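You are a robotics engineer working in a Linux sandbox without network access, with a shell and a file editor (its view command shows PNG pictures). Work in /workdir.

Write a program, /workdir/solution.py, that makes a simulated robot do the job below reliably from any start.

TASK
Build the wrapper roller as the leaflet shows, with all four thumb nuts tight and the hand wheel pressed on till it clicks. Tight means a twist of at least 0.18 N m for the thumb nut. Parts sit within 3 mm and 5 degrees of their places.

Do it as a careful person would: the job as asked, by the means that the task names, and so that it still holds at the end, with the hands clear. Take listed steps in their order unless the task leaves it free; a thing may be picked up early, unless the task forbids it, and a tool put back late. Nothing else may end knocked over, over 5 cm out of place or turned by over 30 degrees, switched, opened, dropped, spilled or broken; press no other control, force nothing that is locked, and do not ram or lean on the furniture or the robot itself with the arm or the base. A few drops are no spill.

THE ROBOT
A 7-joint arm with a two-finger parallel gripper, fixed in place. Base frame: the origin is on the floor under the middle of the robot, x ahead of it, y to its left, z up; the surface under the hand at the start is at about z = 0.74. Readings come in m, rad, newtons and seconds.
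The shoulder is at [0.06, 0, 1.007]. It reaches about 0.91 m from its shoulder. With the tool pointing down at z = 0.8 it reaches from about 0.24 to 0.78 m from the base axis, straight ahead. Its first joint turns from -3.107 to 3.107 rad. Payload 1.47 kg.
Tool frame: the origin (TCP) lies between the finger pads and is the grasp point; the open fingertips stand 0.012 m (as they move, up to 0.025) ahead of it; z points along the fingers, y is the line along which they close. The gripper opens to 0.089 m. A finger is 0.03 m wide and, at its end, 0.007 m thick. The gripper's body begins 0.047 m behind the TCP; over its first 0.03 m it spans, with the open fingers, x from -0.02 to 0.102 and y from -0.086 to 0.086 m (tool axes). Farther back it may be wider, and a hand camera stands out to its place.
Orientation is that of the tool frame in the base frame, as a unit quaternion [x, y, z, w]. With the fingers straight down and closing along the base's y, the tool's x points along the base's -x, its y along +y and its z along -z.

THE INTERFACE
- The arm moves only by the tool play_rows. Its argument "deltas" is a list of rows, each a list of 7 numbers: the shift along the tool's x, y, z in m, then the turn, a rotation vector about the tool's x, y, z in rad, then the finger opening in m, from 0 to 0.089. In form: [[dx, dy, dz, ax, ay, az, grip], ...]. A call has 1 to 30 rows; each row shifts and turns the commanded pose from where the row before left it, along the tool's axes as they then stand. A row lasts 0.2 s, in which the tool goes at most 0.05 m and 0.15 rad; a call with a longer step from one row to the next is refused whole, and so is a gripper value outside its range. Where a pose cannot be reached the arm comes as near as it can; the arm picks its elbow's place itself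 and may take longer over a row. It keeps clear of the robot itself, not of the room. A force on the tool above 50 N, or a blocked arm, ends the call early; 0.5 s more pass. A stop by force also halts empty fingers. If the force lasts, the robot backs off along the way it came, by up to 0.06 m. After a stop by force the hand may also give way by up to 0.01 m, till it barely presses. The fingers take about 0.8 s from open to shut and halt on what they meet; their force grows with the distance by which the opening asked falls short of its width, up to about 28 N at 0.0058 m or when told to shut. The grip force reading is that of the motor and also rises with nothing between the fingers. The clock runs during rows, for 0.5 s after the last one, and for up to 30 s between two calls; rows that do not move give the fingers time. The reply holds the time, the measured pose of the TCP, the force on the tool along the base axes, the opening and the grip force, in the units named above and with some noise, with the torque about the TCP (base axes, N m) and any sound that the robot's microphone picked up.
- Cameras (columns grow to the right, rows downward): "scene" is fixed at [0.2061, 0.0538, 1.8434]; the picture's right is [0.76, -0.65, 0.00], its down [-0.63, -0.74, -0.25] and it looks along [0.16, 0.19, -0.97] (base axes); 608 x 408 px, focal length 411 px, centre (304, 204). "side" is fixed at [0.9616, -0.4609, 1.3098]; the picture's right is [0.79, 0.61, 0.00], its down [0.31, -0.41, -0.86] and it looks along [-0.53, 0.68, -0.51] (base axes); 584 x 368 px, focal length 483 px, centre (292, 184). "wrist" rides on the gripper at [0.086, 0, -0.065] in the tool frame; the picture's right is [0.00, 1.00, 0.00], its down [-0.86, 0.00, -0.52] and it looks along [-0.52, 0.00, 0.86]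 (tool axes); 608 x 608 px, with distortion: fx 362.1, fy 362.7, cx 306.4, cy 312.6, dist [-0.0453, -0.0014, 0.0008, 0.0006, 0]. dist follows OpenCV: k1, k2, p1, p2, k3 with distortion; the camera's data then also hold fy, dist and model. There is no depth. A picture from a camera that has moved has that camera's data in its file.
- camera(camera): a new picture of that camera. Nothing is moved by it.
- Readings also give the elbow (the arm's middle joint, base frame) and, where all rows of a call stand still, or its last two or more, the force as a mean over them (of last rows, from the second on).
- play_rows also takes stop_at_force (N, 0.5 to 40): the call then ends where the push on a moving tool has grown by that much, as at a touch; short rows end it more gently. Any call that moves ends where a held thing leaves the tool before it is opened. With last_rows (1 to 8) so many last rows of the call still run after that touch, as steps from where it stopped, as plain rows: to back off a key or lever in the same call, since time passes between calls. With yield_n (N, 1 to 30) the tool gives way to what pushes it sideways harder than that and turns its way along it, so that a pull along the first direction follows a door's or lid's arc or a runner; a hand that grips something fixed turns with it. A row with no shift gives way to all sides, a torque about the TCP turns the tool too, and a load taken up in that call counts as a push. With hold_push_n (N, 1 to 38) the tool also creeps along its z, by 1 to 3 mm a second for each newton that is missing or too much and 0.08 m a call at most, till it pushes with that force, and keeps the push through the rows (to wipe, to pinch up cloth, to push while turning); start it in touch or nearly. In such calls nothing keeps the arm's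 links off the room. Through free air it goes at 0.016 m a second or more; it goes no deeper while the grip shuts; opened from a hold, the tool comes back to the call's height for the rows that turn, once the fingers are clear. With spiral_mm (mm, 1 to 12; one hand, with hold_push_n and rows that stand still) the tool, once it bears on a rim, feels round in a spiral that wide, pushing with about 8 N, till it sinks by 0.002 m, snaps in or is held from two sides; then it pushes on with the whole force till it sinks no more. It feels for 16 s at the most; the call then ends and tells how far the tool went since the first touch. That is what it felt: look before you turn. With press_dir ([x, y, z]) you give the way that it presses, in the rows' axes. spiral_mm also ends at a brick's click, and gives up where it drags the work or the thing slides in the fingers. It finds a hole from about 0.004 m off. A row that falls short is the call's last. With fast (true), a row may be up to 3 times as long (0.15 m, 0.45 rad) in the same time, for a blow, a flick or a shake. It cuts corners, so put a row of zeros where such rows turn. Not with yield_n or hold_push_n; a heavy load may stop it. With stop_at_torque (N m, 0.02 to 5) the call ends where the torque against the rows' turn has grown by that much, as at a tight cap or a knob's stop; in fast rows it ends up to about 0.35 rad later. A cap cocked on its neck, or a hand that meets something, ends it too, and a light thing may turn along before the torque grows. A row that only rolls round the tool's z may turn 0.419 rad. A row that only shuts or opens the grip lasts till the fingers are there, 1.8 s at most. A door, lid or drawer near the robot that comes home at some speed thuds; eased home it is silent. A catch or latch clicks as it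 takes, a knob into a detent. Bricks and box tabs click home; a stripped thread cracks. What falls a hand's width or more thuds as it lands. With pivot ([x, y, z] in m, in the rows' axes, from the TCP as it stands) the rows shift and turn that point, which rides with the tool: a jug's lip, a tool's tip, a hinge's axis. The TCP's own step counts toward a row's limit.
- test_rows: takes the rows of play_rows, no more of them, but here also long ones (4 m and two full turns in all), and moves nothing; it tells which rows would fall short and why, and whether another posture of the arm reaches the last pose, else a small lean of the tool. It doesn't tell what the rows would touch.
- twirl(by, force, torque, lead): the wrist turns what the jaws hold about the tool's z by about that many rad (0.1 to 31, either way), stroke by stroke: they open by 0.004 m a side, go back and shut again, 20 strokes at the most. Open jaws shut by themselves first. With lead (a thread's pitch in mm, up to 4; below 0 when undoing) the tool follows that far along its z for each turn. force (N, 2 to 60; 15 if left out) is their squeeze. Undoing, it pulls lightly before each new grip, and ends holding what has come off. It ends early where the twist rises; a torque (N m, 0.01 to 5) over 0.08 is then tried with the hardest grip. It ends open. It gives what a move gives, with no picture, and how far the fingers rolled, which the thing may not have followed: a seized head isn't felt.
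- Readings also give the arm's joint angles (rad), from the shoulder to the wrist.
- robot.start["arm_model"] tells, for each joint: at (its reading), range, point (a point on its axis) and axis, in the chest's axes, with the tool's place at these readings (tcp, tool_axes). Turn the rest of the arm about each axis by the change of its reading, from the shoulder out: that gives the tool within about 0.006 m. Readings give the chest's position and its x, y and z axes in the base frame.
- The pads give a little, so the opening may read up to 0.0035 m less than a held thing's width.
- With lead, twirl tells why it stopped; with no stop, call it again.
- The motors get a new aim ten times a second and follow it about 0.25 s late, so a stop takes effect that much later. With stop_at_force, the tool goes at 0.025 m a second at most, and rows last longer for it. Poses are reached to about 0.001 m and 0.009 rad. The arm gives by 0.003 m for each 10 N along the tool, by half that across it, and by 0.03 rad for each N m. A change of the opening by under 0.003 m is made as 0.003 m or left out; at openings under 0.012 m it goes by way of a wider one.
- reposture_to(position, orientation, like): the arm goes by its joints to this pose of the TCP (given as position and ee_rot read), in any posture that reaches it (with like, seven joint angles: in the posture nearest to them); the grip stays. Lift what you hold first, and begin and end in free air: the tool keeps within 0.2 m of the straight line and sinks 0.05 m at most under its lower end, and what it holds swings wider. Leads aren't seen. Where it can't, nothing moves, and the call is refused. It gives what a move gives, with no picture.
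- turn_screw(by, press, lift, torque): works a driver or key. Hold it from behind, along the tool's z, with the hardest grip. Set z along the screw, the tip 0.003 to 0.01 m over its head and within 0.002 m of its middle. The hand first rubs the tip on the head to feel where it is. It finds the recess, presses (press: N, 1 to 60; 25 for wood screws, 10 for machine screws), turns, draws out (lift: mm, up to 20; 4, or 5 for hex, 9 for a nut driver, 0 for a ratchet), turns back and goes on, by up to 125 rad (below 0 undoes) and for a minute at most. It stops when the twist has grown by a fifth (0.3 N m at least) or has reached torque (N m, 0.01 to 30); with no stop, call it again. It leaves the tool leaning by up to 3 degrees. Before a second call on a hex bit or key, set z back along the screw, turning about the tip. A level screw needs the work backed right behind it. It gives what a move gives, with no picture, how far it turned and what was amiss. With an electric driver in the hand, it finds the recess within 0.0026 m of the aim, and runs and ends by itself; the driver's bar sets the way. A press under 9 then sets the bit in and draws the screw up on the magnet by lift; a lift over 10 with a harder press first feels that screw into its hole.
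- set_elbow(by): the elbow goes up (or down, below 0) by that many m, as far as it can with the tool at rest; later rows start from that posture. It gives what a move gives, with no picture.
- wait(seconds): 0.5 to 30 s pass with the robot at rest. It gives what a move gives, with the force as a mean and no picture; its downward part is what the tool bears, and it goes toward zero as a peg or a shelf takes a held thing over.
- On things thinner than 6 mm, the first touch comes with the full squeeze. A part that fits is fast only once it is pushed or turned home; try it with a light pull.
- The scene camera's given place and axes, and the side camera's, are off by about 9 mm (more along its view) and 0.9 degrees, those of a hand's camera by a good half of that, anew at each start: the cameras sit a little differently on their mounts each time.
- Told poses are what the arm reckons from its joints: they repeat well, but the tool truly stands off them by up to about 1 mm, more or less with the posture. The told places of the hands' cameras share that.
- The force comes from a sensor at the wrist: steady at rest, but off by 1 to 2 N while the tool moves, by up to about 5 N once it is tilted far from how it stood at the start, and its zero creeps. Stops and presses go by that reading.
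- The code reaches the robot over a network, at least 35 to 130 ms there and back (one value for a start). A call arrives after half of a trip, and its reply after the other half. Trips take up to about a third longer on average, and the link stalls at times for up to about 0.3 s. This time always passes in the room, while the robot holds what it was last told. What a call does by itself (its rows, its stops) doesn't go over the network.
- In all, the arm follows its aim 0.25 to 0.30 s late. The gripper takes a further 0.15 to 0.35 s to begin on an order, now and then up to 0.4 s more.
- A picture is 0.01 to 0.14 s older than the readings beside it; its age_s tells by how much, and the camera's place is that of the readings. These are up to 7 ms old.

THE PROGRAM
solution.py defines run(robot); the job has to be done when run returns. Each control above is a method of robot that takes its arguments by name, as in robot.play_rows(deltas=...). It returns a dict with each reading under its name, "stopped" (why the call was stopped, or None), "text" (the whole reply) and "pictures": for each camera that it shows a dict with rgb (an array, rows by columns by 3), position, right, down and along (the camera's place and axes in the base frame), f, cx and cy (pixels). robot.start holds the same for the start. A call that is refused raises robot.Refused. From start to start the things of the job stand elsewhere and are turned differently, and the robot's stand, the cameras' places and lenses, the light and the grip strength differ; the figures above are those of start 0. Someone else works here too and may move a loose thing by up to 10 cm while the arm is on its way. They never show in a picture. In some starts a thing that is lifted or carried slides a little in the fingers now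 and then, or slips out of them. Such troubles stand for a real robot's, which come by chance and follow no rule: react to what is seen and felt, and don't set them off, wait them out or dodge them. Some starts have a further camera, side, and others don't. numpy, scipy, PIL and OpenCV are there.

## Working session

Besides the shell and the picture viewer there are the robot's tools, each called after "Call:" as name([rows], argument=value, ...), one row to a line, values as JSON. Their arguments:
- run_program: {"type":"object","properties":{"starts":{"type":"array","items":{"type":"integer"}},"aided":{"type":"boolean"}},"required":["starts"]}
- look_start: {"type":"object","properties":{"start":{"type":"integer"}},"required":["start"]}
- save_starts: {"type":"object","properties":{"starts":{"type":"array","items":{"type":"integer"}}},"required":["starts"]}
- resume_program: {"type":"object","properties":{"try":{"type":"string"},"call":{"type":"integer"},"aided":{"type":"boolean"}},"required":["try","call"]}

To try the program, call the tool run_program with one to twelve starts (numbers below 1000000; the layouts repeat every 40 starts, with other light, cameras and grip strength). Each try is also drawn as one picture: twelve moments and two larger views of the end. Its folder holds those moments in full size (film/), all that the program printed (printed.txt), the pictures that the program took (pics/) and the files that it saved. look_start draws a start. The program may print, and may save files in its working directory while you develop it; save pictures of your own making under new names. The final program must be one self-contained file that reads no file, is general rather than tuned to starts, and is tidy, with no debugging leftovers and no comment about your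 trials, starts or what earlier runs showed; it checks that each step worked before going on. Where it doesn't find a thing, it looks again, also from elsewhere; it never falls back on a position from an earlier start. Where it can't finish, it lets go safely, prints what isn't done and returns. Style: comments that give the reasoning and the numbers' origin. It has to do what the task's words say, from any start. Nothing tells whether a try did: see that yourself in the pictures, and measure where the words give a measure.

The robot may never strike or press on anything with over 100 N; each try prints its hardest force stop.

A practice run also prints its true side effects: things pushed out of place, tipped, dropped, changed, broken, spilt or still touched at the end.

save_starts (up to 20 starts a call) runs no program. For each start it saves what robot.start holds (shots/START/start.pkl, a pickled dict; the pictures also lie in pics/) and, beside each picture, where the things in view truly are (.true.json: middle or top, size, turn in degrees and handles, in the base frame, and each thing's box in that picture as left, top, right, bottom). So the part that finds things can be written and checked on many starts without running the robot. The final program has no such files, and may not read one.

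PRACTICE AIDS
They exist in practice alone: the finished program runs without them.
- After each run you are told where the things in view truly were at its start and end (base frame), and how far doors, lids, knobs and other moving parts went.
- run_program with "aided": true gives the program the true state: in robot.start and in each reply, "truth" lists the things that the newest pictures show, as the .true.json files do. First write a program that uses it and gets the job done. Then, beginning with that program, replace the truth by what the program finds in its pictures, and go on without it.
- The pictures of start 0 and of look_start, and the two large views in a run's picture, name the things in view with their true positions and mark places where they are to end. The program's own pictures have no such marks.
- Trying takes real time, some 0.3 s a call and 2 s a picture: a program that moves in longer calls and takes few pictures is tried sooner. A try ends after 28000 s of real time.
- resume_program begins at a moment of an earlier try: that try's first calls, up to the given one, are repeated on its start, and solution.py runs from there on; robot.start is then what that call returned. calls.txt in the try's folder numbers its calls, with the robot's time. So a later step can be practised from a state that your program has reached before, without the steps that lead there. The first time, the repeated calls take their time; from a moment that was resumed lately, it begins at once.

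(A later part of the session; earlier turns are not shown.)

```bash
cd /workdir; ls /tmp/bash_jobs.1000/64a645c59a97; cat /tmp/bash_jobs.1000/64a645c59a97/rc 2>/dev/null; tail -n 60 v/o1.txt v/o2.txt; ps aux | grep t6 | head; wc -l src/*
```

```text
pid
stderr
stdout
waiter
==> v/o1.txt <==
0 70s bra:R0/0R0/0 bra:R0/0R0/0 dri:D0/4 whi:. whi:D11/28 upp:D0/4 bla:. bla:. gea:. yok:D7/0 yok:D14/12 thu:. thu:. thu:. thu:. fee:D7/0 han:D15/6
1 71s bra:R0/0R0/0 bra:R13/12R0/0 dri:D1/4 whi:. whi:. upp:D1/4 bla:. bla:. gea:D1/0 yok:D7/0 yok:D7/0 thu:. thu:. thu:. thu:. fee:D7/0 han:D15/6
2 65s bra:R0/0R0/0 bra:R0/0R0/0 dri:D1/4 whi:. whi:. upp:D1/4 bla:. bla:. gea:. yok:D7/0 yok:D7/0 thu:D1/6 thu:D4/12 thu:. thu:D2/6 fee:D7/0 han:D15/6
3 68s bra:R0/0R0/0 bra:R0/0R0/0 dri:D0/4 whi:. whi:. upp:D0/4 bla:. bla:. gea:. yok:D7/0 yok:D7/0 thu:. thu:. thu:. thu:. fee:D7/0 han:D15/6
4 66s bra:R0/0R0/0 bra:R0/0R0/0 dri:D0/4 whi:. whi:. upp:D0/4 bla:. bla:. gea:D4/6 yok:D7/0 yok:D7/0 thu:. thu:. thu:. thu:. fee:D7/0 han:D15/6
5 58s bra:R0/0R0/0 bra:R0/0R0/0 dri:D1/4 whi:. whi:. upp:D1/4 bla:. bla:. gea:D1/0 yok:D7/0 yok:D7/0 thu:. thu:. thu:. fee:D21/0 han:D15/6
6 64s bra:R5/0R0/0 bra:R0/0R0/0 dri:D1/4 whi:. whi:. upp:D1/4 bla:. bla:. gea:D1/0 yok:D7/0 yok:D7/0 thu:. thu:. thu:. thu:. fee:D7/0 han:D15/6
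7 59s bra:R5/0R0/0 bra:R0/0R0/0 dri:D1/4 whi:. whi:. upp:D1/4 bla:. bla:. gea:. yok:D7/0 yok:D7/0 thu:. thu:. thu:D1/6 thu:. fee:D7/0 han:D15/6
8 74s bra:R0/0R0/0 bra:R0/0R0/0 dri:D0/4 whi:. whi:. upp:D0/4 bla:. bla:. gea:D1/0 yok:D7/0 yok:D7/0 thu:. thu:. thu:. thu:. fee:D7/0 han:D15/6

==> v/o2.txt <==
10 68s bra:R0/0R0/0 bra:R0/0R0/0 dri:D0/4 whi:. whi:R17/20. upp:D0/4 bla:. bla:. gea:. yok:D7/0 yok:D7/0 thu:. thu:. thu:. thu:D1/6 fee:R5/20D7/0 han:D15/6
11 69s bra:R0/0R0/0 bra:R0/0R0/0 dri:D0/4 whi:. whi:D2/6 upp:. bla:. bla:. gea:. yok:D7/0 yok:D7/0 thu:. thu:. thu:D4/12 thu:. fee:D7/0 han:D15/6
12 65s bra:R0/0R0/0 bra:R0/0R0/0 dri:D0/4 whi:. whi:. upp:D0/4 bla:D3/12 bla:. gea:D1/0 yok:D7/0 yok:D7/0 thu:. thu:. thu:. thu:. fee:D7/0 han:D15/6
13 62s bra:R0/0R0/0 bra:R0/0R0/0 dri:D1/4 whi:. whi:. upp:D1/4 bla:. bla:. gea:R32/12D1/0 yok:D7/0 yok:D7/0 thu:D3/12 thu:D2/6 thu:. thu:. fee:D7/0 han:D15/6
14 69s bra:R0/0R0/0 bra:R5/0R0/0 dri:D0/4 whi:. whi:. upp:D0/4 bla:. bla:. gea:D1/0 yok:D7/0 yok:D7/0 thu:. thu:D2/6 thu:. thu:. fee:D7/0 han:D15/6
15 65s bra:R0/0R0/0 bra:R5/0R0/0 dri:D1/4 whi:. whi:. upp:D1/4 bla:. bla:. gea:R38/20D1/0 yok:D7/0 yok:D7/0 thu:. thu:. thu:. fee:D7/0 han:D15/6
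16 59s bra:R0/0R0/0 dri:D0/4 whi:. whi:. upp:D0/4 bla:. bla:D4/12 gea:D1/0 yok:D7/0 yok:D7/0 thu:. thu:. thu:. thu:. fee:D7/0 han:D15/6
17 46s bra:R0/0R0/0 bra:R0/0R0/0 dri:D1/4 whi:. whi:. upp:D5/6 bla:D1/6 bla:. gea:. yok:D7/0 yok:D7/0 thu:. thu:. thu:. thu:D1/6 fee:R34/45D7/0 han:D15/6
18 65s bra:R0/0R0/0 bra:R0/0R0/0 dri:D1/4 whi:. whi:. upp:D1/12 bla:. bla:. gea:. yok:D7/0 yok:D7/0 thu:. thu:. thu:. thu:. fee:D7/0 han:D15/6
agent     3611  0.0  0.0   4320  2652 ?        S    18:28   0:00 grep t6
   71 src/10_geom.py
  155 src/20_shapes.py
  192 src/25_kinds.py
  270 src/30_vision.py
  172 src/40_arm.py
  159 src/45_plan.py
   79 src/x_arm0.py
   31 src/x_common.py
   39 src/x_data.py
   10 src/x_mech.py
 1178 total
```

```bash
cd /workdir; cat src/10_geom.py src/20_shapes.py src/25_kinds.py
```

```text
import contextlib
import copy
import functools
import itertools

import cv2
import numpy as np
from scipy.spatial import cKDTree
from scipy.spatial.transform import Rotation


# --------------------------------------------------------------------------
# Poses: 4 x 4 matrices, lengths in mm, angles in rad
# --------------------------------------------------------------------------

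UP = np.array([0.0, 0.0, 1.0])
inv = np.linalg.inv
norm = np.linalg.norm


def pose(x=0.0, y=0.0, z=0.0, yaw=0.0):
    c, s = np.cos(yaw), np.sin(yaw)
    return np.array([[c, -s, 0, x], [s, c, 0, y], [0, 0, 1, z], [0, 0, 0, 1.0]])


def rigid(rotation, position=(0, 0, 0)):
    T = np.eye(4)
    T[:3, :3], T[:3, 3] = rotation, position
    return T


def spin(rotvec, about=(0, 0, 0)):
    """A turn by a rotation vector about a point."""
    R = cv2.Rodrigues(np.array(rotvec, float))[0]
    return rigid(R, about - R @ about)


def twist(v):
    return rigid(cv2.Rodrigues(np.array(v[3:], float))[0], v[:3])


def shifted(T, d):
    return rigid(T[:3, :3], T[:3, 3] + d)


def apply(T, X):
    return np.asarray(X, float) @ T[:3, :3].T + T[:3, 3]


def rotvec(R):
    return Rotation.from_matrix(R[:3, :3]).as_rotvec()


def yaw_of(T):
    return np.arctan2(T[1, 0], T[0, 0])


def wrap(angle):
    return (angle + np.pi) % (2 * np.pi) - np.pi


def downward(position, heading, tilt=0.0):
    """The tool pointing down, its camera looking toward `heading`; a tilt
    above 0 swings the fingers that way too."""
    h = np.array([np.cos(heading), np.sin(heading), 0])
    return rigid(np.c_[-h, np.cross(UP, h), -UP], position) @ spin([0, -tilt, 0])


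def between(A, B, share):
    T = A @ spin(rotvec(inv(A) @ B) * share)
    return rigid(T[:3, :3], A[:3, 3] + share * (B[:3, 3] - A[:3, 3]))


# --------------------------------------------------------------------------
# Shapes: bundles of convex prisms, with points along their edges and skin
# --------------------------------------------------------------------------

AXES = {'z': [0, 1, 2], 'x': [2, 0, 1]}


def steps(low, high, step):
    return np.linspace(low, high, int(np.ceil((high - low) / step)) + 1)


def circle(u, v, radius, corners=20):
    angles = np.arange(corners) * 2 * np.pi / corners
    return np.c_[u + radius * np.cos(angles), v + radius * np.sin(angles)]


class Prism:
    """A convex, anticlockwise polygon in (x, y), drawn out along z; or one in
    (y, z), drawn out along x. Each edge is two ends and its faces' normals."""

    def __init__(self, polygon, low, high, axis='z'):
        def lifted(flat, level):
            return np.c_[flat, np.full(len(flat), level)][:, AXES[axis]]

        polygon = np.array(polygon, float)
        foot, top, up = lifted(polygon, low), lifted(polygon, high), UP[AXES[axis]]
        sides = np.cross(np.roll(foot, -1, 0) - foot, up)
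        sides /= norm(sides, axis=1)[:, None]
        ups = np.tile(up, (len(foot), 1))
        self.corners = np.vstack([foot, top])
        self.normals = np.vstack([sides, up, -up])
        self.offsets = np.r_[(sides * foot).sum(1), high, -low]
        self.edges = np.vstack([np.stack([foot, np.roll(foot, -1, 0), sides, -ups], 1),
                                np.stack([top, np.roll(top, -1, 0), sides, ups], 1),
                                np.stack([foot, top, sides, np.roll(sides, 1, 0)], 1)])

    def depth(self, X):
        """How far inside the points lie."""
        return (self.offsets - X @ self.normals.T).min(1)

    def skin(self, step):
        """Points on the surface: a grid, its outer layer pulled onto the faces."""
        spans = [steps(a, b, step) for a, b in zip(self.corners.min(0), self.corners.max(0))]
        X = np.stack(np.meshgrid(*spans), -1).reshape(-1, 3)
        X = X[abs(self.depth(X)) < 0.6 * step]
        face = (self.offsets - X @ self.normals.T).argmin(1)
        X = X + self.normals[face] * self.depth(X)[:, None]
        return X[self.depth(X) > -0.2]


def box(x0, x1, y0, y1, z0, z1):
    (x0, x1), (y0, y1) = sorted([x0, x1]), sorted([y0, y1])
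    return Prism([(x0, y0), (x1, y0), (x1, y1), (x0, y1)], z0, z1)


def rod(u, v, radius, low, high, axis='z', corners=20):
    return Prism(circle(u, v, radius, corners), low, high, axis)


def patch(points):
    """The smallest convex area of the table's plane that holds the points."""
    return Prism(cv2.convexHull(np.float32(points)[:, None, :2].copy())[:, 0], -1e4, 1e4)


def mark(points, normal=UP):
    """A line on a face, such as the rim of a hole or a printed line."""
    points = np.array(points, float)
    normals = np.tile(normal, (len(points) - 1, 1))
    return np.stack([points[:-1], points[1:], normals, normals], 1)


def hole(u, v, radius, level, axis='z', side=1):
    rim = np.c_[circle(u, v, radius, 12), np.full(12, level)][:, AXES[axis]]
    return mark([*rim, rim[0]], side * UP[AXES[axis]])


class Shape:
    def __init__(self, prisms, marks=(), step=1.5):
        self.prisms = prisms
        self.corners = np.vstack([p.corners for p in prisms])
        self.middle = (self.corners.min(0) + self.corners.max(0)) / 2
        self.radius = norm(self.corners - self.middle, axis=1).max()
        a, b, n1, n2 = np.vstack([p.edges for p in prisms] + list(marks)).transpose(1, 0, 2)
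        lengths = norm(b - a, axis=1)
        counts = np.maximum(1, np.round(lengths / step)).astype(int)
        i = np.repeat(np.arange(len(a)), counts)
        shares = np.concatenate([(np.arange(n) + 0.5) / n for n in counts])
        X, n1, n2 = a[i] + (b - a)[i] * shares[:, None], n1[i], n2[i]
        # A bend under 40 degrees belongs to a round face and shows only as its outline.
        bend = (n1 * n2).sum(1)
        sharp = (bend < 0.75) | (bend > 0.999)
        # Where two prisms join flush, no edge shows.
        left, right, ahead = (self.holds(X + 0.3 * d) for d in (n1 - n2, n2 - n1, n1 + n2))
        real = ~((left ^ right) & ~ahead & (bend < 0.75))
        self.points, self.n1, self.n2, self.sharp = X[real], n1[real], n2[real], sharp[real]
        self.spans = ((b - a) / counts[:, None])[i][real]
        self.skin = np.vstack([p.skin(2 * step) for p in prisms])

    def holds(self, X):
        return np.any([p.depth(X) > 0 for p in self.prisms], 0)

    def hides(self, X, eye):
        """Which points are hidden from the eye by this shape."""
        rays = (eye - X) / norm(eye - X, axis=1)[:, None]
        near = norm(np.cross(self.middle - X, rays), axis=1) < self.radius
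        hidden = np.zeros(len(X), bool)
        if near.any():
            X, rays = X[near], rays[near]
            for p in self.prisms:
                slope = rays @ p.normals.T
                slope[abs(slope) < 1e-9] = 1e-9
                meet = (p.offsets - 0.15 - X @ p.normals.T) / slope
                enters, leaves = np.where(slope < 0, meet, 0).max(1), np.where(slope > 0, meet, 1e9).min(1)
                hidden[near] |= (enters.clip(0) < leaves) & (enters < norm(eye - X, axis=1))
        return hidden

    def outline(self, eye):
        """The edge points that an eye sees, as indices."""
        one, other = (((eye - self.points) * n).sum(1) > 0 for n in (self.n1, self.n2))
        i = np.flatnonzero(np.where(self.sharp, one | other, one ^ other))
        return i[~self.hides(self.points[i], eye)]


# --------------------------------------------------------------------------
# The hand, in tool axes
# --------------------------------------------------------------------------

WIDEST = 89.0


def tip_length(opening):
    """The fingers swing on 55 mm links, so their tips run ahead as they shut:
    12 mm beyond the TCP when open, 25 mm when shut."""
    return np.sqrt(55 ** 2 - (35.5 - (WIDEST - opening) / 2) ** 2) - 30.0


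def hand_boxes(opening):
    """Rows of x0, x1, y0, y1, z0, z1: pads, fingers, links, then the body."""
    y, z = opening / 2, tip_length(opening)
    finger = [(-15, 15, y, y + 7.5, z - 14, z), (-16, 16, y, y + 11, z - 38, z - 14),
              (-16, 16, y + 3, y + 23, z - 52, z - 38), (-19, 19, y + 3, y + 41, -110, z - 52)]
    mirrored = [(x0, x1, -y1, -y0, z0, z1) for x0, x1, y0, y1, z0, z1 in finger]
    return np.array(finger + mirrored + [
        (-20, 27, -38, 38, -65, -47), (-23, 30, -45, 45, -110, -65),    # palm
        (27, 70, -16, 16, -110, -62), (70, 102, -16, 16, -100, -50),    # bracket, camera
        (-62, 45, -45, 45, -160, -85), (-55, 55, -55, 55, -300, -160)])  # motor box, wrist


@functools.lru_cache
def finger_shape(opening):
    """What of the hand stands in the camera's view, with a little to spare."""
    boxes = hand_boxes(opening)[:8] + [-1, 1, 0, 0, 0, 1]
    return Shape([box(*b) for b in boxes], step=50)


# --------------------------------------------------------------------------
# The parts. Sizes were measured in pictures and by the fingers' opening.
# The first prism of each shape has the colour that the part is known by.
# --------------------------------------------------------------------------

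TABLE = 740.0
BOTH = (-1, 1)


def frame_shape():
    """Origin on the table between the towers, x to the hand wheel's end."""
    prisms = [box(-131.1, 111.1, -54.1, 71.3, 0, 14)]
    for x in (-85, 85):
        prisms.append(box(x - 7, x + 7, -12.5, 12.5, 14, 40))
        for s in BOTH:
            prisms += [box(x - 7, x + 7, 12.5 * s, 40 * s, 14, 118), rod(x, 28 * s, 3, 118, 138, corners=12)]
    for s in BOTH:
        prisms += [rod(45 * s, 52.6, 3, 14, 34, corners=12), rod(-120, 14 * s, 3, 14, 34, corners=12)]
    return Shape(prisms, step=2.5)


def bearing_shape(height, grooved):
    prisms = [box(-7.45, 7.45, -11.9, 11.9, 0, height)]
    prisms += [box(7.45 * s, 10.3 * s, -15.8, 15.8, 0, height) for s in BOTH]
    groove = [mark([(-10.3, 5.3 * s, height), (10.3, 5.3 * s, height)]) for s in BOTH]
    return Shape(prisms, groove if grooved else [], 1.0)


def roller_shape(shaft_end):
    """Origin on the axis, in the middle of the barrel."""
    return Shape([rod(0, 0, 14.5, -105, -97, 'x', 24), rod(0, 0, 14.7, -73, 73, 'x', 32),
                  rod(0, 0, 4.2, -97, shaft_end, 'x')], step=2.0)


def guard_shape():
    """Origin between the sleeves; the hollow side faces x."""
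    sleeves = [rod(0, 14 * s, 8.9, 0, 24) for s in BOTH]
    return Shape([box(9.3, 20.3, -22.8, 22.8, 0, 99)] + sleeves, [hole(0, 14 * s, 4.3, 24) for s in BOTH])


def yoke_shape():
    prisms = [box(-5.7, 5.7, -11, 11, 8, 20), box(-6.8, 6.8, -28, 28, 0, 8)]
    prisms += [rod(0, 28 * s, 8.9, 0, 8) for s in BOTH]
    return Shape(prisms, [hole(0, 28 * s, 3.5, 8) for s in BOTH], 1.0)


def nut_shape():
    return Shape([rod(0, 0, 13.3, 5.6, 18, corners=24), rod(0, 0, 6.9, 0, 5.6)], [hole(0, 0, 3.1, 18)], 1.0)


def feed_table_shape():
    prisms = [box(-66, 66, -25.7, 25.7, 55, 58), box(-35.5, 35.5, -15.4, 15.4, 0, 4.6)]
    for s in BOTH:
        prisms += [box(63.3 * s, 66 * s, -25.7, 25.7, 58, 74),
                   rod(45 * s, 0, 11.8, 0, 24), rod(45 * s, 0, 7.9, 24, 55)]
    return Shape(prisms, step=2.0)


def wheel_shape():
    """Origin in the middle of the disc; the handle points along x."""
    return Shape([rod(0, 0, 28, -9.5, 9.5, 'x', 32), rod(0, 17, 5.7, 9.5, 37, 'x')], [hole(0, 0, 6.9, -9.5, 'x', -1)])


def leaflet_shape():
    """An easel, 420 x 320 mm, that leans back by 30 degrees; its panels' grid shows it."""
    slope, facing = np.array([0, 0.5, 0.866]), np.array([0, -0.866, 0.5])
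    lines = [[(-201, v), (201, v)] for v in (14, 101, 188)] + [[(u, 101), (u, 220)] for u in (-40, 121)]
    lines += [[(u, 14), (u, 220)] for u in (-201, -120, 41, 201)]
    marks = [mark([v * slope + [u, 0, 0] for u, v in line], facing) for line in lines]

    def sheet(u0, u1, v0, v1, proud):
        front = [v * slope[1:] + proud * facing[1:] for v in (v1, v0)]
        return Prism([v * slope[1:] - 2 * facing[1:] for v in (v0, v1)] + front, u0, u1, 'x')

    return Shape([sheet(47, 174, 18, 83, 0.1), sheet(-210, 210, 4, 320, 0)], marks, 4.0)


def cradle_shape():
    """A roller's half of the wooden cradle, in the roller's axes."""
    chocks = [box(39 * a, 51 * a, 14 * b, 25 * b, -15, -4) for a in BOTH for b in BOTH]
    return Shape([box(-54, 54, -30, 30, -21, -15)] + chocks)


def rest_shape():
    """The block that the hand wheel stands in, in the wheel's axes."""
    walls = [box(10.5 * s, 30 * s, -35, 35, -32, -14) for s in BOTH]
    return Shape(walls + [box(-10.5, 10.5, 25 * s, 35 * s, -32, -14) for s in BOTH])


class Hold:
    """A way to hold a part: the pads close on `point` from two sides `width`
    apart, and their tips reach `bite` beyond it. The point sits `ahead` of the
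    pads' middle, toward the camera. `tool` is the tool's pose in the part's axes."""

    def __init__(self, point, heading, width, bite, lean, ahead=0.0, cost=0.0):
        self.width, self.cost = width, cost + 0.12 * abs(lean)
        self.point = np.array([ahead, 0, tip_length(width) - bite])
        self.tool = downward(point, np.radians(heading), np.radians(lean)) @ pose(*-self.point)


def holds(point, heading, width, bite, ahead=0.0, cost=0.0, leans=(0, 6, 12, 20, 28, 36, 45)):
    return [Hold(point, heading, width, bite, lean, ahead, cost)
            for lean in sorted({s * lean for lean in leans for s in BOTH})]


def turns(axis, degrees, cost=0.0):
    """Turns after which a part serves just as well, each with its cost."""
    return [(spin(np.radians(d) * np.array(axis)), cost * abs(d)) for d in degrees]


ONE_WAY, BOTH_WAYS = turns(UP, [0]), turns(UP, [0, 180])


class Kind:
    """`stance` is the shape's pose over the table as it is laid out. It goes
    to its seat in a straight line from `entry`, given in the frame's axes."""

    def __init__(self, name, count, colour, shape, holds=(), entry=None, alike=ONE_WAY, stance=pose(), stand=None):
        self.name, self.count, self.colour, self.shape = name, count, colour, shape
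        self.holds, self.entry = sorted(holds, key=lambda h: h.cost), np.array(entry, float)
        self.alike, self.stance, self.stand = alike, stance, stand
        # The turn about the vertical after which it looks the same.
        self.period = 2 * np.pi / sum(S[2, 2] > 0.9999 for S, _ in alike)


def bearing(name, colour, height, grooved, level, ahead, entry):
    """Held across the flanges with the tips 6 mm under `level`: in the slot
    they stay over the roller below. Across the ends it can only be moved."""
    ways = holds([0, 0, level], 90, 20.8, 6, ahead) + holds([0, 0, level], 0, 31.6, 6, cost=2)
    return Kind(name + ' bearing', 2, colour, bearing_shape(height, grooved), ways, entry * UP, BOTH_WAYS)


def roller(name, colour, shaft_end, entry):
    ways = holds([0, 0, 0], 0, 29.6, 9, leans=(0, 6, 12)) + holds([0, 0, 0], 180, 29.6, 9, leans=(0, 6, 12))
    return Kind(name + ' roller', 1, colour, roller_shape(shaft_end), ways, entry * UP,
                turns([1, 0, 0], range(-24, 25, 4), 0.15), pose(z=21), cradle_shape())


FRAME = Kind('frame', 1, 'red', frame_shape())
LEAFLET = Kind('leaflet', 1, 'red', leaflet_shape())
# Each entry starts 6 mm clear of the posts, studs, pins or gears that the part meets.
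# The brass bearing sits so deep that the palm, 3.5 mm off centre, must pass between the studs.
BRASS = bearing('brass', 'yellow', 18, True, 16, 3.5, 84)
WHITE = bearing('white', 'white', 31, True, 23, 0, 66)
BLACK = bearing('black', 'black', 28, False, 23, 0, 35)
DRIVE = roller('drive', 'blue', 120, 71)
UPPER = roller('upper', 'yellow', 98, 40)
GUARD = Kind('gear guard', 1, 'teal', guard_shape(),
             [h for heading in (0, 180) for h in holds([10, 0, 87], heading, 46, 10)]
             + [h for heading in (90, 270) for h in holds([14.8, 0, 87], heading, 11, 10, cost=4)], 95 * UP)
YOKE = Kind('yoke', 2, 'grey', yoke_shape(),
            holds([0, 0, 16], 0, 22, 6) + holds([0, 0, 17], 90, 11.4, 5, cost=3), 26 * UP, BOTH_WAYS)
NUT = Kind('thumb nut', 4, 'black', nut_shape(), holds([0, 0, 13], 0, 26, 6), 12 * UP, turns(UP, range(0, 360, 15)))
FEED = Kind('feed table', 1, 'grey', feed_table_shape(),
            holds([0, 0, 56.5], 0, 52, 7) + holds([30, 0, 56.5], 0, 52, 7, cost=3)
            + holds([64.6, 0, 72], 90, 2.7, 6, cost=6) + holds([64.6, 0, 72], 270, 2.7, 6, cost=6), 26 * UP, BOTH_WAYS)
WHEEL = Kind('hand wheel', 1, 'black', wheel_shape(),
             [h for heading in (0, 180) for x in (4, 8) for h in holds([x, 0, 0], heading, 55.6, 8, cost=x / 4)],
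             [26, 0, 0], turns([1, 0, 0], range(-24, 25, 8), 0.5), pose(z=32.3), rest_shape())
PARTS = [DRIVE, UPPER, FEED, GUARD, WHEEL, YOKE, BRASS, WHITE, BLACK, NUT]

# The leaflet's steps, with each seat in the frame's axes. A nut's seat is
# where its thread begins; 6 turns of 1 mm bring it down onto the yoke.
TOWERS = (-85, 85)
NUT_DOWN = 126.0
STEPS = ([(BRASS, pose(x, 0, 40)) for x in TOWERS] + [(DRIVE, pose(z=57))]
         + [(WHITE, pose(x, 0, 58)) for x in TOWERS] + [(UPPER, pose(z=88))]
         + [(BLACK, pose(x, 0, 89)) for x in TOWERS] + [(GUARD, pose(-120, 0, 14))]
         + [(YOKE, pose(x, 0, 118)) for x in TOWERS]
         + [(NUT, pose(x, 28 * s, NUT_DOWN + 6)) for x in TOWERS for s in BOTH]
         + [(FEED, pose(0, 52.6, 14)), (WHEEL, pose(112, 0, 57))])


class Thing:
    """Something in the room. `seat` is its pose in the frame once it is built in."""

    def __init__(self, kind, T):
        self.kind, self.shape, self.pose = kind, kind.shape, T
        self.seat = self.stand = None

    def middle(self):
        return apply(self.pose, self.shape.middle)

    def skin(self):
        return apply(self.pose, self.shape.skin)

    def overlaps(self, other):
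        if norm(self.middle() - other.middle()) > self.shape.radius + other.shape.radius:
            return False
        return np.mean(other.shape.holds(apply(inv(other.pose), self.skin()))) > 0.05
```

```bash
cd /workdir; cat src/30_vision.py
```

```text
# --------------------------------------------------------------------------
# Seeing: shapes are matched to the edges in the wrist camera's pictures
# --------------------------------------------------------------------------

# How far a fit may move a thing, as spreads along and about its axes.
ON_TABLE = np.array([10, 10, 0.3, 1e-4, 1e-4, 0.3])
MOUNT_SPREAD = np.array([6, 6, 6, 0.012, 0.012, 0.012])
LOWEST_ROW = 545        # below it, the gripper's body can be in the picture
# Ranges of log brightness, red over blue and green over both, against the table.
COLOURS = {'red': [(-3, 1), (0.25, 3), (-3, -0.12)], 'yellow': [(-2, 1), (0.3, 3), (0.04, 1)],
           'blue': [(-2, 0), (-3, -0.27), (-1, 0.1)], 'teal': [(-2, 1), (-3, -0.25), (0.1, 1)],
           'black': [(-4, -0.5), (-0.45, 0.45), (-0.2, 0.2)], 'white': [(-0.3, 1), (-0.4, -0.03), (-0.12, 0.12)],
           'grey': [(-0.8, 0.7), (-0.45, -0.02), (-0.15, 0.1)]}


def sample(image, uv):
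    uv = uv.astype(np.float32)
    return cv2.remap(image, uv[..., 0], uv[..., 1], cv2.INTER_LINEAR, borderMode=cv2.BORDER_REPLICATE)


def edge_field(image, faint):
    """Edge directions as unit vectors of twice their angle, so that it does
    not matter which side is brighter. They fade out below the `faint` slope."""
    gx, gy = (cv2.Sobel(image, -1, 1 - k, k, scale=1 / 8) for k in (0, 1))
    xx, yy, xy = (cv2.transform(a * b, np.ones((1, 3))) for a, b in ((gx, gx), (gy, gy), (gx, gy)))
    return np.stack([xx - yy, 2 * xy]) / (xx + yy + faint ** 2)


class View:
    """A picture, freed of distortion, with the tool's pose and opening."""

    def __init__(self, picture, tool, opening):
        self.K = np.array([[picture['f'], 0, picture['cx']],
                           [0, picture.get('fy', picture['f']), picture['cy']], [0, 0, 1]])
        rgb = np.array(picture['rgb'], np.float32)
        grid = cv2.initUndistortRectifyMap(self.K, np.array(picture.get('dist', [0.0] * 5)), None,
                                           self.K, rgb.shape[1::-1], cv2.CV_32FC1)
        self.rgb = cv2.GaussianBlur(cv2.remap(rgb, *grid, cv2.INTER_CUBIC).clip(0, 255), (0, 0), 0.6)
        # The root lifts the faint edges of black parts.
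        self.image = 16 * np.sqrt(self.rgb + 8)
        # Colours count against the table's round about, which takes out light and cast.
        table = cv2.medianBlur(cv2.resize(self.rgb, None, fx=1 / 8, fy=1 / 8).astype(np.uint8), 25)
        ratio = np.log((self.rgb + 2) / (cv2.resize(table, rgb.shape[1::-1]) + np.float32(2)))
        self.tint = cv2.transform(ratio, np.array([[1 / 3, 1 / 3, 1 / 3], [1, 0, -1], [-0.5, 1, -0.5]]))
        self.tool, self.fingers = tool, finger_shape(round(opening))

    def pixels(self, P):
        return (P / P[:, 2:].clip(1)) @ self.K[:2].T

    def of_colour(self, name):
        return cv2.inRange(self.tint, *np.array(COLOURS[name], float).T) / np.float32(255)

    def nearest_edges(self, uv, normals, reach):
        """For each pixel, the way along its normal to the likeliest edge, and
        that edge's weight from 0 to 1."""
        along = np.arange(-reach - 1, reach + 1.1, 0.5)
        lines = uv[:, None] + normals[:, None] * along[:, None]
        aside = normals[:, None, ::-1] * [-1, 1]
        profile = sum(sample(self.image, lines + k * aside) for k in (-1, 0, 1)) / 3
        slope = norm(profile[:, 2:] - profile[:, :-2], axis=2)
        before, peak, after, along = slope[:, :-2], slope[:, 1:-1], slope[:, 2:], along[2:-2]
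        merit = np.sqrt(peak) * np.exp(-0.5 * (along / (0.6 * reach)) ** 2)
        merit *= (peak > before) & (peak >= after) & (peak > 3)
        best = np.arange(len(uv)), merit.argmax(1)
        fine = 0.25 * (before - after)[best] / (before - 2 * peak + after)[best].clip(None, -1e-6)
        return along[best[1]] + fine.clip(-0.5, 0.5), (merit[best] > 0) * (peak[best] / 18).clip(0, 1)


class Sight:
    """Knows the camera's place on the hand and the things that may hide others."""

    def __init__(self, mount):
        self.mount = self.told_mount = mount
        self.things = []

    def camera(self, view):
        return view.tool @ self.mount

    def shown(self, X, view, but=None):
        """Which points lie in the picture, behind no finger and no known thing."""
        camera = self.camera(view)
        P = apply(inv(camera), X)
        u, v = view.pixels(P).T
        shown = (P[:, 2] > 30) & (u > 4) & (u < view.rgb.shape[1] - 5) & (v > 4) & (v < LOWEST_ROW)
        others = [(t.shape, t.pose) for t in self.things if t is not but]
        for shape, T in [(view.fingers, view.tool)] + others:
            if shown.any():
                shown[shown] = ~shape.hides(apply(inv(T), X[shown]), apply(inv(T), camera[:3, 3]))
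        return shown

    def edges(self, thing, view):
        """The thing's edge points in view: in its own and the camera's axes,
        with their normals in the picture and a weight by their length there."""
        M = inv(self.camera(view)) @ thing.pose
        i = thing.shape.outline(inv(M)[:3, 3])
        i = i[self.shown(apply(thing.pose, thing.shape.points[i]), view, thing)]
        X = thing.shape.points[i]
        run = view.pixels(apply(M, X + thing.shape.spans[i])) - view.pixels(apply(M, X))
        length = norm(run, axis=1) + 1e-9
        return X, apply(M, X), run[:, ::-1] * [1, -1] / length[:, None], (length / 3).clip(0, 1)

    def fit(self, thing, views, spread=ON_TABLE, reaches=(4, 3, 2, 2), axes=None, calibrate=False):
        """Moves the thing onto the pictures' edges, which are looked for
        within `reaches` pixels in turn. `spread` holds along `axes` (level ones
        through the thing by default). To `calibrate` moves the camera too."""
        axes = pose(*thing.pose[:3, 3]) if axes is None else axes
        start = thing.pose
        stiffness = np.r_[spread, MOUNT_SPREAD * (1 if calibrate else 1e-6)] ** -2.0
        for reach in reaches:
            rows, gaps, weights = [], [], []
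            for view in views:
                X, P, normals, weight = self.edges(thing, view)
                if len(X):
                    gap, strength = view.nearest_edges(view.pixels(P), normals, reach)
                    # Pixels along the normal for each mm that the point moves before the camera.
                    g = normals * np.diag(view.K)[:2] / P[:, 2:]
                    g = np.c_[g, -(g * P[:, :2]).sum(1) / P[:, 2]]
                    h, Q = g @ (inv(self.camera(view)) @ axes)[:3, :3], apply(inv(axes) @ thing.pose, X)
                    rows.append(np.c_[h, np.cross(Q, h), -g, -np.cross(P, g)])
                    gaps.append(gap)
                    weights.append(weight * strength)
            if not rows:
                return
            J, gaps, weights = np.vstack(rows), np.concatenate(gaps), np.concatenate(weights)
            moved = [inv(axes) @ thing.pose @ inv(start) @ axes, inv(self.told_mount) @ self.mount]
            so_far = np.r_[moved[0][:3, 3], rotvec(moved[0]), np.r_[moved[1][:3, 3], rotvec(moved[1])] * calibrate]
            change = np.zeros(12)
            for scale in reach * np.array([0.6, 0.4, 0.3, 0.25, 0.2, 0.2]):
                # Errors along one edge are alike, so each point counts as a tenth of a measurement.
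                w = 0.1 * weights / (1 + ((gaps - J @ change) / scale) ** 2)
                change = np.linalg.solve((J.T * w) @ J + np.diag(stiffness), (J.T * w) @ gaps - stiffness * so_far)
            thing.pose = axes @ twist(change[:6]) @ inv(axes) @ thing.pose
            if calibrate:
                self.mount = self.mount @ twist(change[6:])

    def support(self, thing, views):
        """How well the pictures' edges run along the thing's: 1 at best, about
        0 where it is not. Little of it in view counts for little."""
        total, amount = 0.0, 8.0
        for view in views:
            _, P, normals, weight = self.edges(thing, view)
            if len(P):
                uv = view.pixels(P)[:, None]
                across, along = (norm(np.diff(sample(view.image, uv + d[:, None] * [[-1], [1]]), axis=1)[:, 0], axis=1)
                                 for d in (normals, normals[:, ::-1] * [-1, 1]))
                total += weight @ ((across ** 2 - along ** 2) / (across ** 2 + along ** 2 + 5 ** 2))
                amount += weight.sum()
        return total / amount

    def colour_share(self, thing, views):
        """How much of the thing's first prism shows in its kind's colour."""
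        skin, hits = thing.shape.prisms[0].skin(thing.shape.radius / 12), [0]
        for view in views:
            M = inv(self.camera(view)) @ thing.pose
            X = skin[self.shown(apply(thing.pose, skin), view, thing) & ~thing.shape.hides(skin, inv(M)[:3, 3])]
            if len(X):
                hits += list(sample(view.of_colour(thing.kind.colour), view.pixels(apply(M, X))[None])[0])
        return np.mean(hits)

    def plan_field(self, layers, corner, cells, cell, height):
        """The edges and the colour of all views, laid onto a level plane. What
        truly lies at its height falls into one place; all else thins out."""
        grid = np.array([[cell, 0, corner[0]], [0, cell, corner[1]], [0, 0, height], [0, 0, 1]])
        field, count = np.zeros((3, cells, cells), np.float32), np.full((cells, cells), 0.3, np.float32)
        for view, layer, free in layers:
            H = view.K @ inv(self.camera(view))[:3] @ grid
            flags = cv2.INTER_LINEAR | cv2.WARP_INVERSE_MAP
            seen = cv2.warpPerspective(free, H, (cells, cells), flags=flags)
            x, y, w, h = cv2.boundingRect(seen)
            if min(w, h) > 3:
                plan = cv2.warpPerspective(layer, H @ [[1, 0, x], [0, 1, y], [0, 0, 1]], (w, h), flags=flags)
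                part = np.s_[..., y:y + h, x:x + w]
                field[part] += np.array([*edge_field(plan[..., :3], 3.0), plan[..., 3]]) * seen[part]
                count[part] += seen[part]
        return field / count

    def covered(self, view, shapes):
        """The picture's mask of the given shapes at their poses, and of the hand."""
        mask = np.zeros(view.rgb.shape[:2], np.uint8)
        mask[LOWEST_ROW:] = mask[:3] = mask[:, :3] = mask[:, -3:] = 1
        for shape, T in [(view.fingers, view.tool)] + shapes:
            for prism in shape.prisms:
                ends = apply(inv(self.camera(view)) @ T, prism.edges[:, :2].reshape(-1, 3)).reshape(-1, 2, 3)
                P = np.linspace(ends[:, 0], ends[:, 1], 8).reshape(-1, 3)
                if (P[:, 2] > 20).sum() > 2:
                    cv2.fillConvexPoly(mask, cv2.convexHull(view.pixels(P[P[:, 2] > 20]).astype(np.int32)), 1)
        return mask

    def candidates(self, kind, stance, views, centre, reach, count):
        """The poses on the table, within `reach` of `centre`, at which the
        outline and colour of a kind, as seen from above, match best."""
        shape, zenith = kind.shape, apply(inv(stance), 1e5 * UP + [1, 2, 0])
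        cell = float(np.clip(shape.radius / 25, 1.6, 3))
        i = shape.outline(zenith)
        i = i[apply(stance, shape.points[i])[:, 2] < 140]       # higher up, few views overlap
        spans = shape.spans[i] @ stance[:3, :3].T
        lengths = norm(spans[:, :2], axis=1)
        chosen = np.searchsorted(np.cumsum(lengths), np.linspace(0.005, 0.995, 70) * lengths.sum())
        angles = np.arctan2(spans[chosen, 1], spans[chosen, 0])
        top = shape.prisms[0].skin(shape.radius / 12)
        top = top[~shape.hides(top, zenith) & shape.holds(top - zenith / norm(zenith))]
        X = apply(stance, np.vstack([shape.points[i[chosen]], top[np.linspace(0, len(top) - 1, 23).astype(int)]]))
        levels = np.round(X[:, 2] / (2 * cell))
        radius = norm(X[:, :2], axis=1).max()
        inner, rim = int(2 * reach / cell), int(radius / cell) + 2
        corner = np.array(centre[:2]) - reach - rim * cell
        layers = []
        for view in views:
            blur = 0.4 * cell * view.K[0, 0] / (self.camera(view)[2, 3] - TABLE)
            layer = cv2.GaussianBlur(np.dstack([view.image, view.of_colour(kind.colour)]), (0, 0), blur)
            layers.append((view, layer, 1 - cv2.dilate(self.covered(view, []), np.ones((7, 7)))))
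        fields = {level: self.plan_field(layers, corner, inner + 2 * rim, cell, TABLE + X[levels == level, 2].mean())
                  for level in set(levels)}
        best, best_yaw = np.full((inner, inner), -1e3, np.float32), np.zeros((inner, inner), np.float32)
        for yaw in steps(0, kind.period if stance is kind.stance else 2 * np.pi, 1.5 * cell / radius)[:-1]:
            places = np.round(apply(pose(yaw=yaw), X)[:, :2] / cell).astype(int) + rim
            shares = [(-np.cos(2 * a), -np.sin(2 * a), 0) for a in angles + yaw] + [(0, 0, 1)] * 23
            score = np.zeros_like(best)
            for (x, y), level, share in zip(places, levels, shares):
                for k in np.flatnonzero(share):
                    cv2.scaleAdd(fields[level][k, y:y + inner, x:x + inner], share[k], score, score)
            best_yaw[score > best] = yaw
            best = np.maximum(best, score)
        ys, xs = np.nonzero(best == cv2.dilate(best, np.ones((5, 5))))
        first = np.argsort(-best[ys, xs])[:count]
        return [pose(*(corner + (np.array([x, y]) + rim) * cell), TABLE, best_yaw[y, x]) @ stance
                for x, y in zip(xs[first], ys[first])]

    def find(self, kind, views, centre, reach, stances=None):
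        """The things of a kind that the pictures show and that are not known
        yet, best first."""
        found = []
        for stance in stances or [kind.stance]:
            for T in self.candidates(kind, stance, views, centre, reach, 5 + 3 * kind.count):
                thing = Thing(kind, T)
                self.fit(thing, views, reaches=(10, 8, 6, 4, 3, 2)[2 * (kind.shape.radius < 100):])
                thing.support = self.support(thing, views)
                if thing.support > 0.4 and self.colour_share(thing, views) > 0.3:
                    found.append(thing)
        apart = []
        for thing in sorted(found, key=lambda t: -t.support):
            if not any(thing.overlaps(other) for other in self.things + apart):
                apart.append(thing)
        return apart

    def strangers(self, views, cleared):
        """Points in things of unknown shape: places that every view shows in
        another colour than the table's, and that have such places under them.
        `cleared` is a polygon within which none is looked for."""
        plan = np.stack(np.meshgrid(steps(-300, 1000, 6), steps(-900, 900, 6)), -1)
        outside = cleared.depth(np.c_[plan.reshape(-1, 2), np.zeros(plan.size // 2)]).reshape(plan.shape[:2]) < -10
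        maps = []
        for view in views:
            known = cv2.dilate(self.covered(view, [(t.shape, t.pose) for t in self.things]), np.ones((9, 9)))
            odd = (abs(cv2.GaussianBlur(view.tint, (0, 0), 1)) > [0.6, 0.25, 0.12]).any(2) & (known == 0)
            odd = cv2.dilate(odd.astype(np.uint8), np.ones((9, 9)))
            maps.append(np.where(known > 0, 0, np.where(odd > 0, 1, -100)))
        points, standing = [], outside.astype(np.uint8)
        for z in TABLE + steps(10, 250, 10):
            X = np.c_[plan[standing > 0], np.full(standing.sum(), z)]
            votes = np.zeros(len(X))
            for view, verdicts in zip(views, maps):
                u, v = view.pixels(apply(inv(self.camera(view)), X)).astype(int).T
                votes += verdicts[v.clip(0, len(verdicts) - 1), u.clip(0, verdicts.shape[1] - 1)]
            points.append(X[votes >= 2])
            standing[standing > 0] = votes >= 2
            standing = cv2.dilate(standing, np.ones((3, 3))) * outside
        return np.vstack(points)
```

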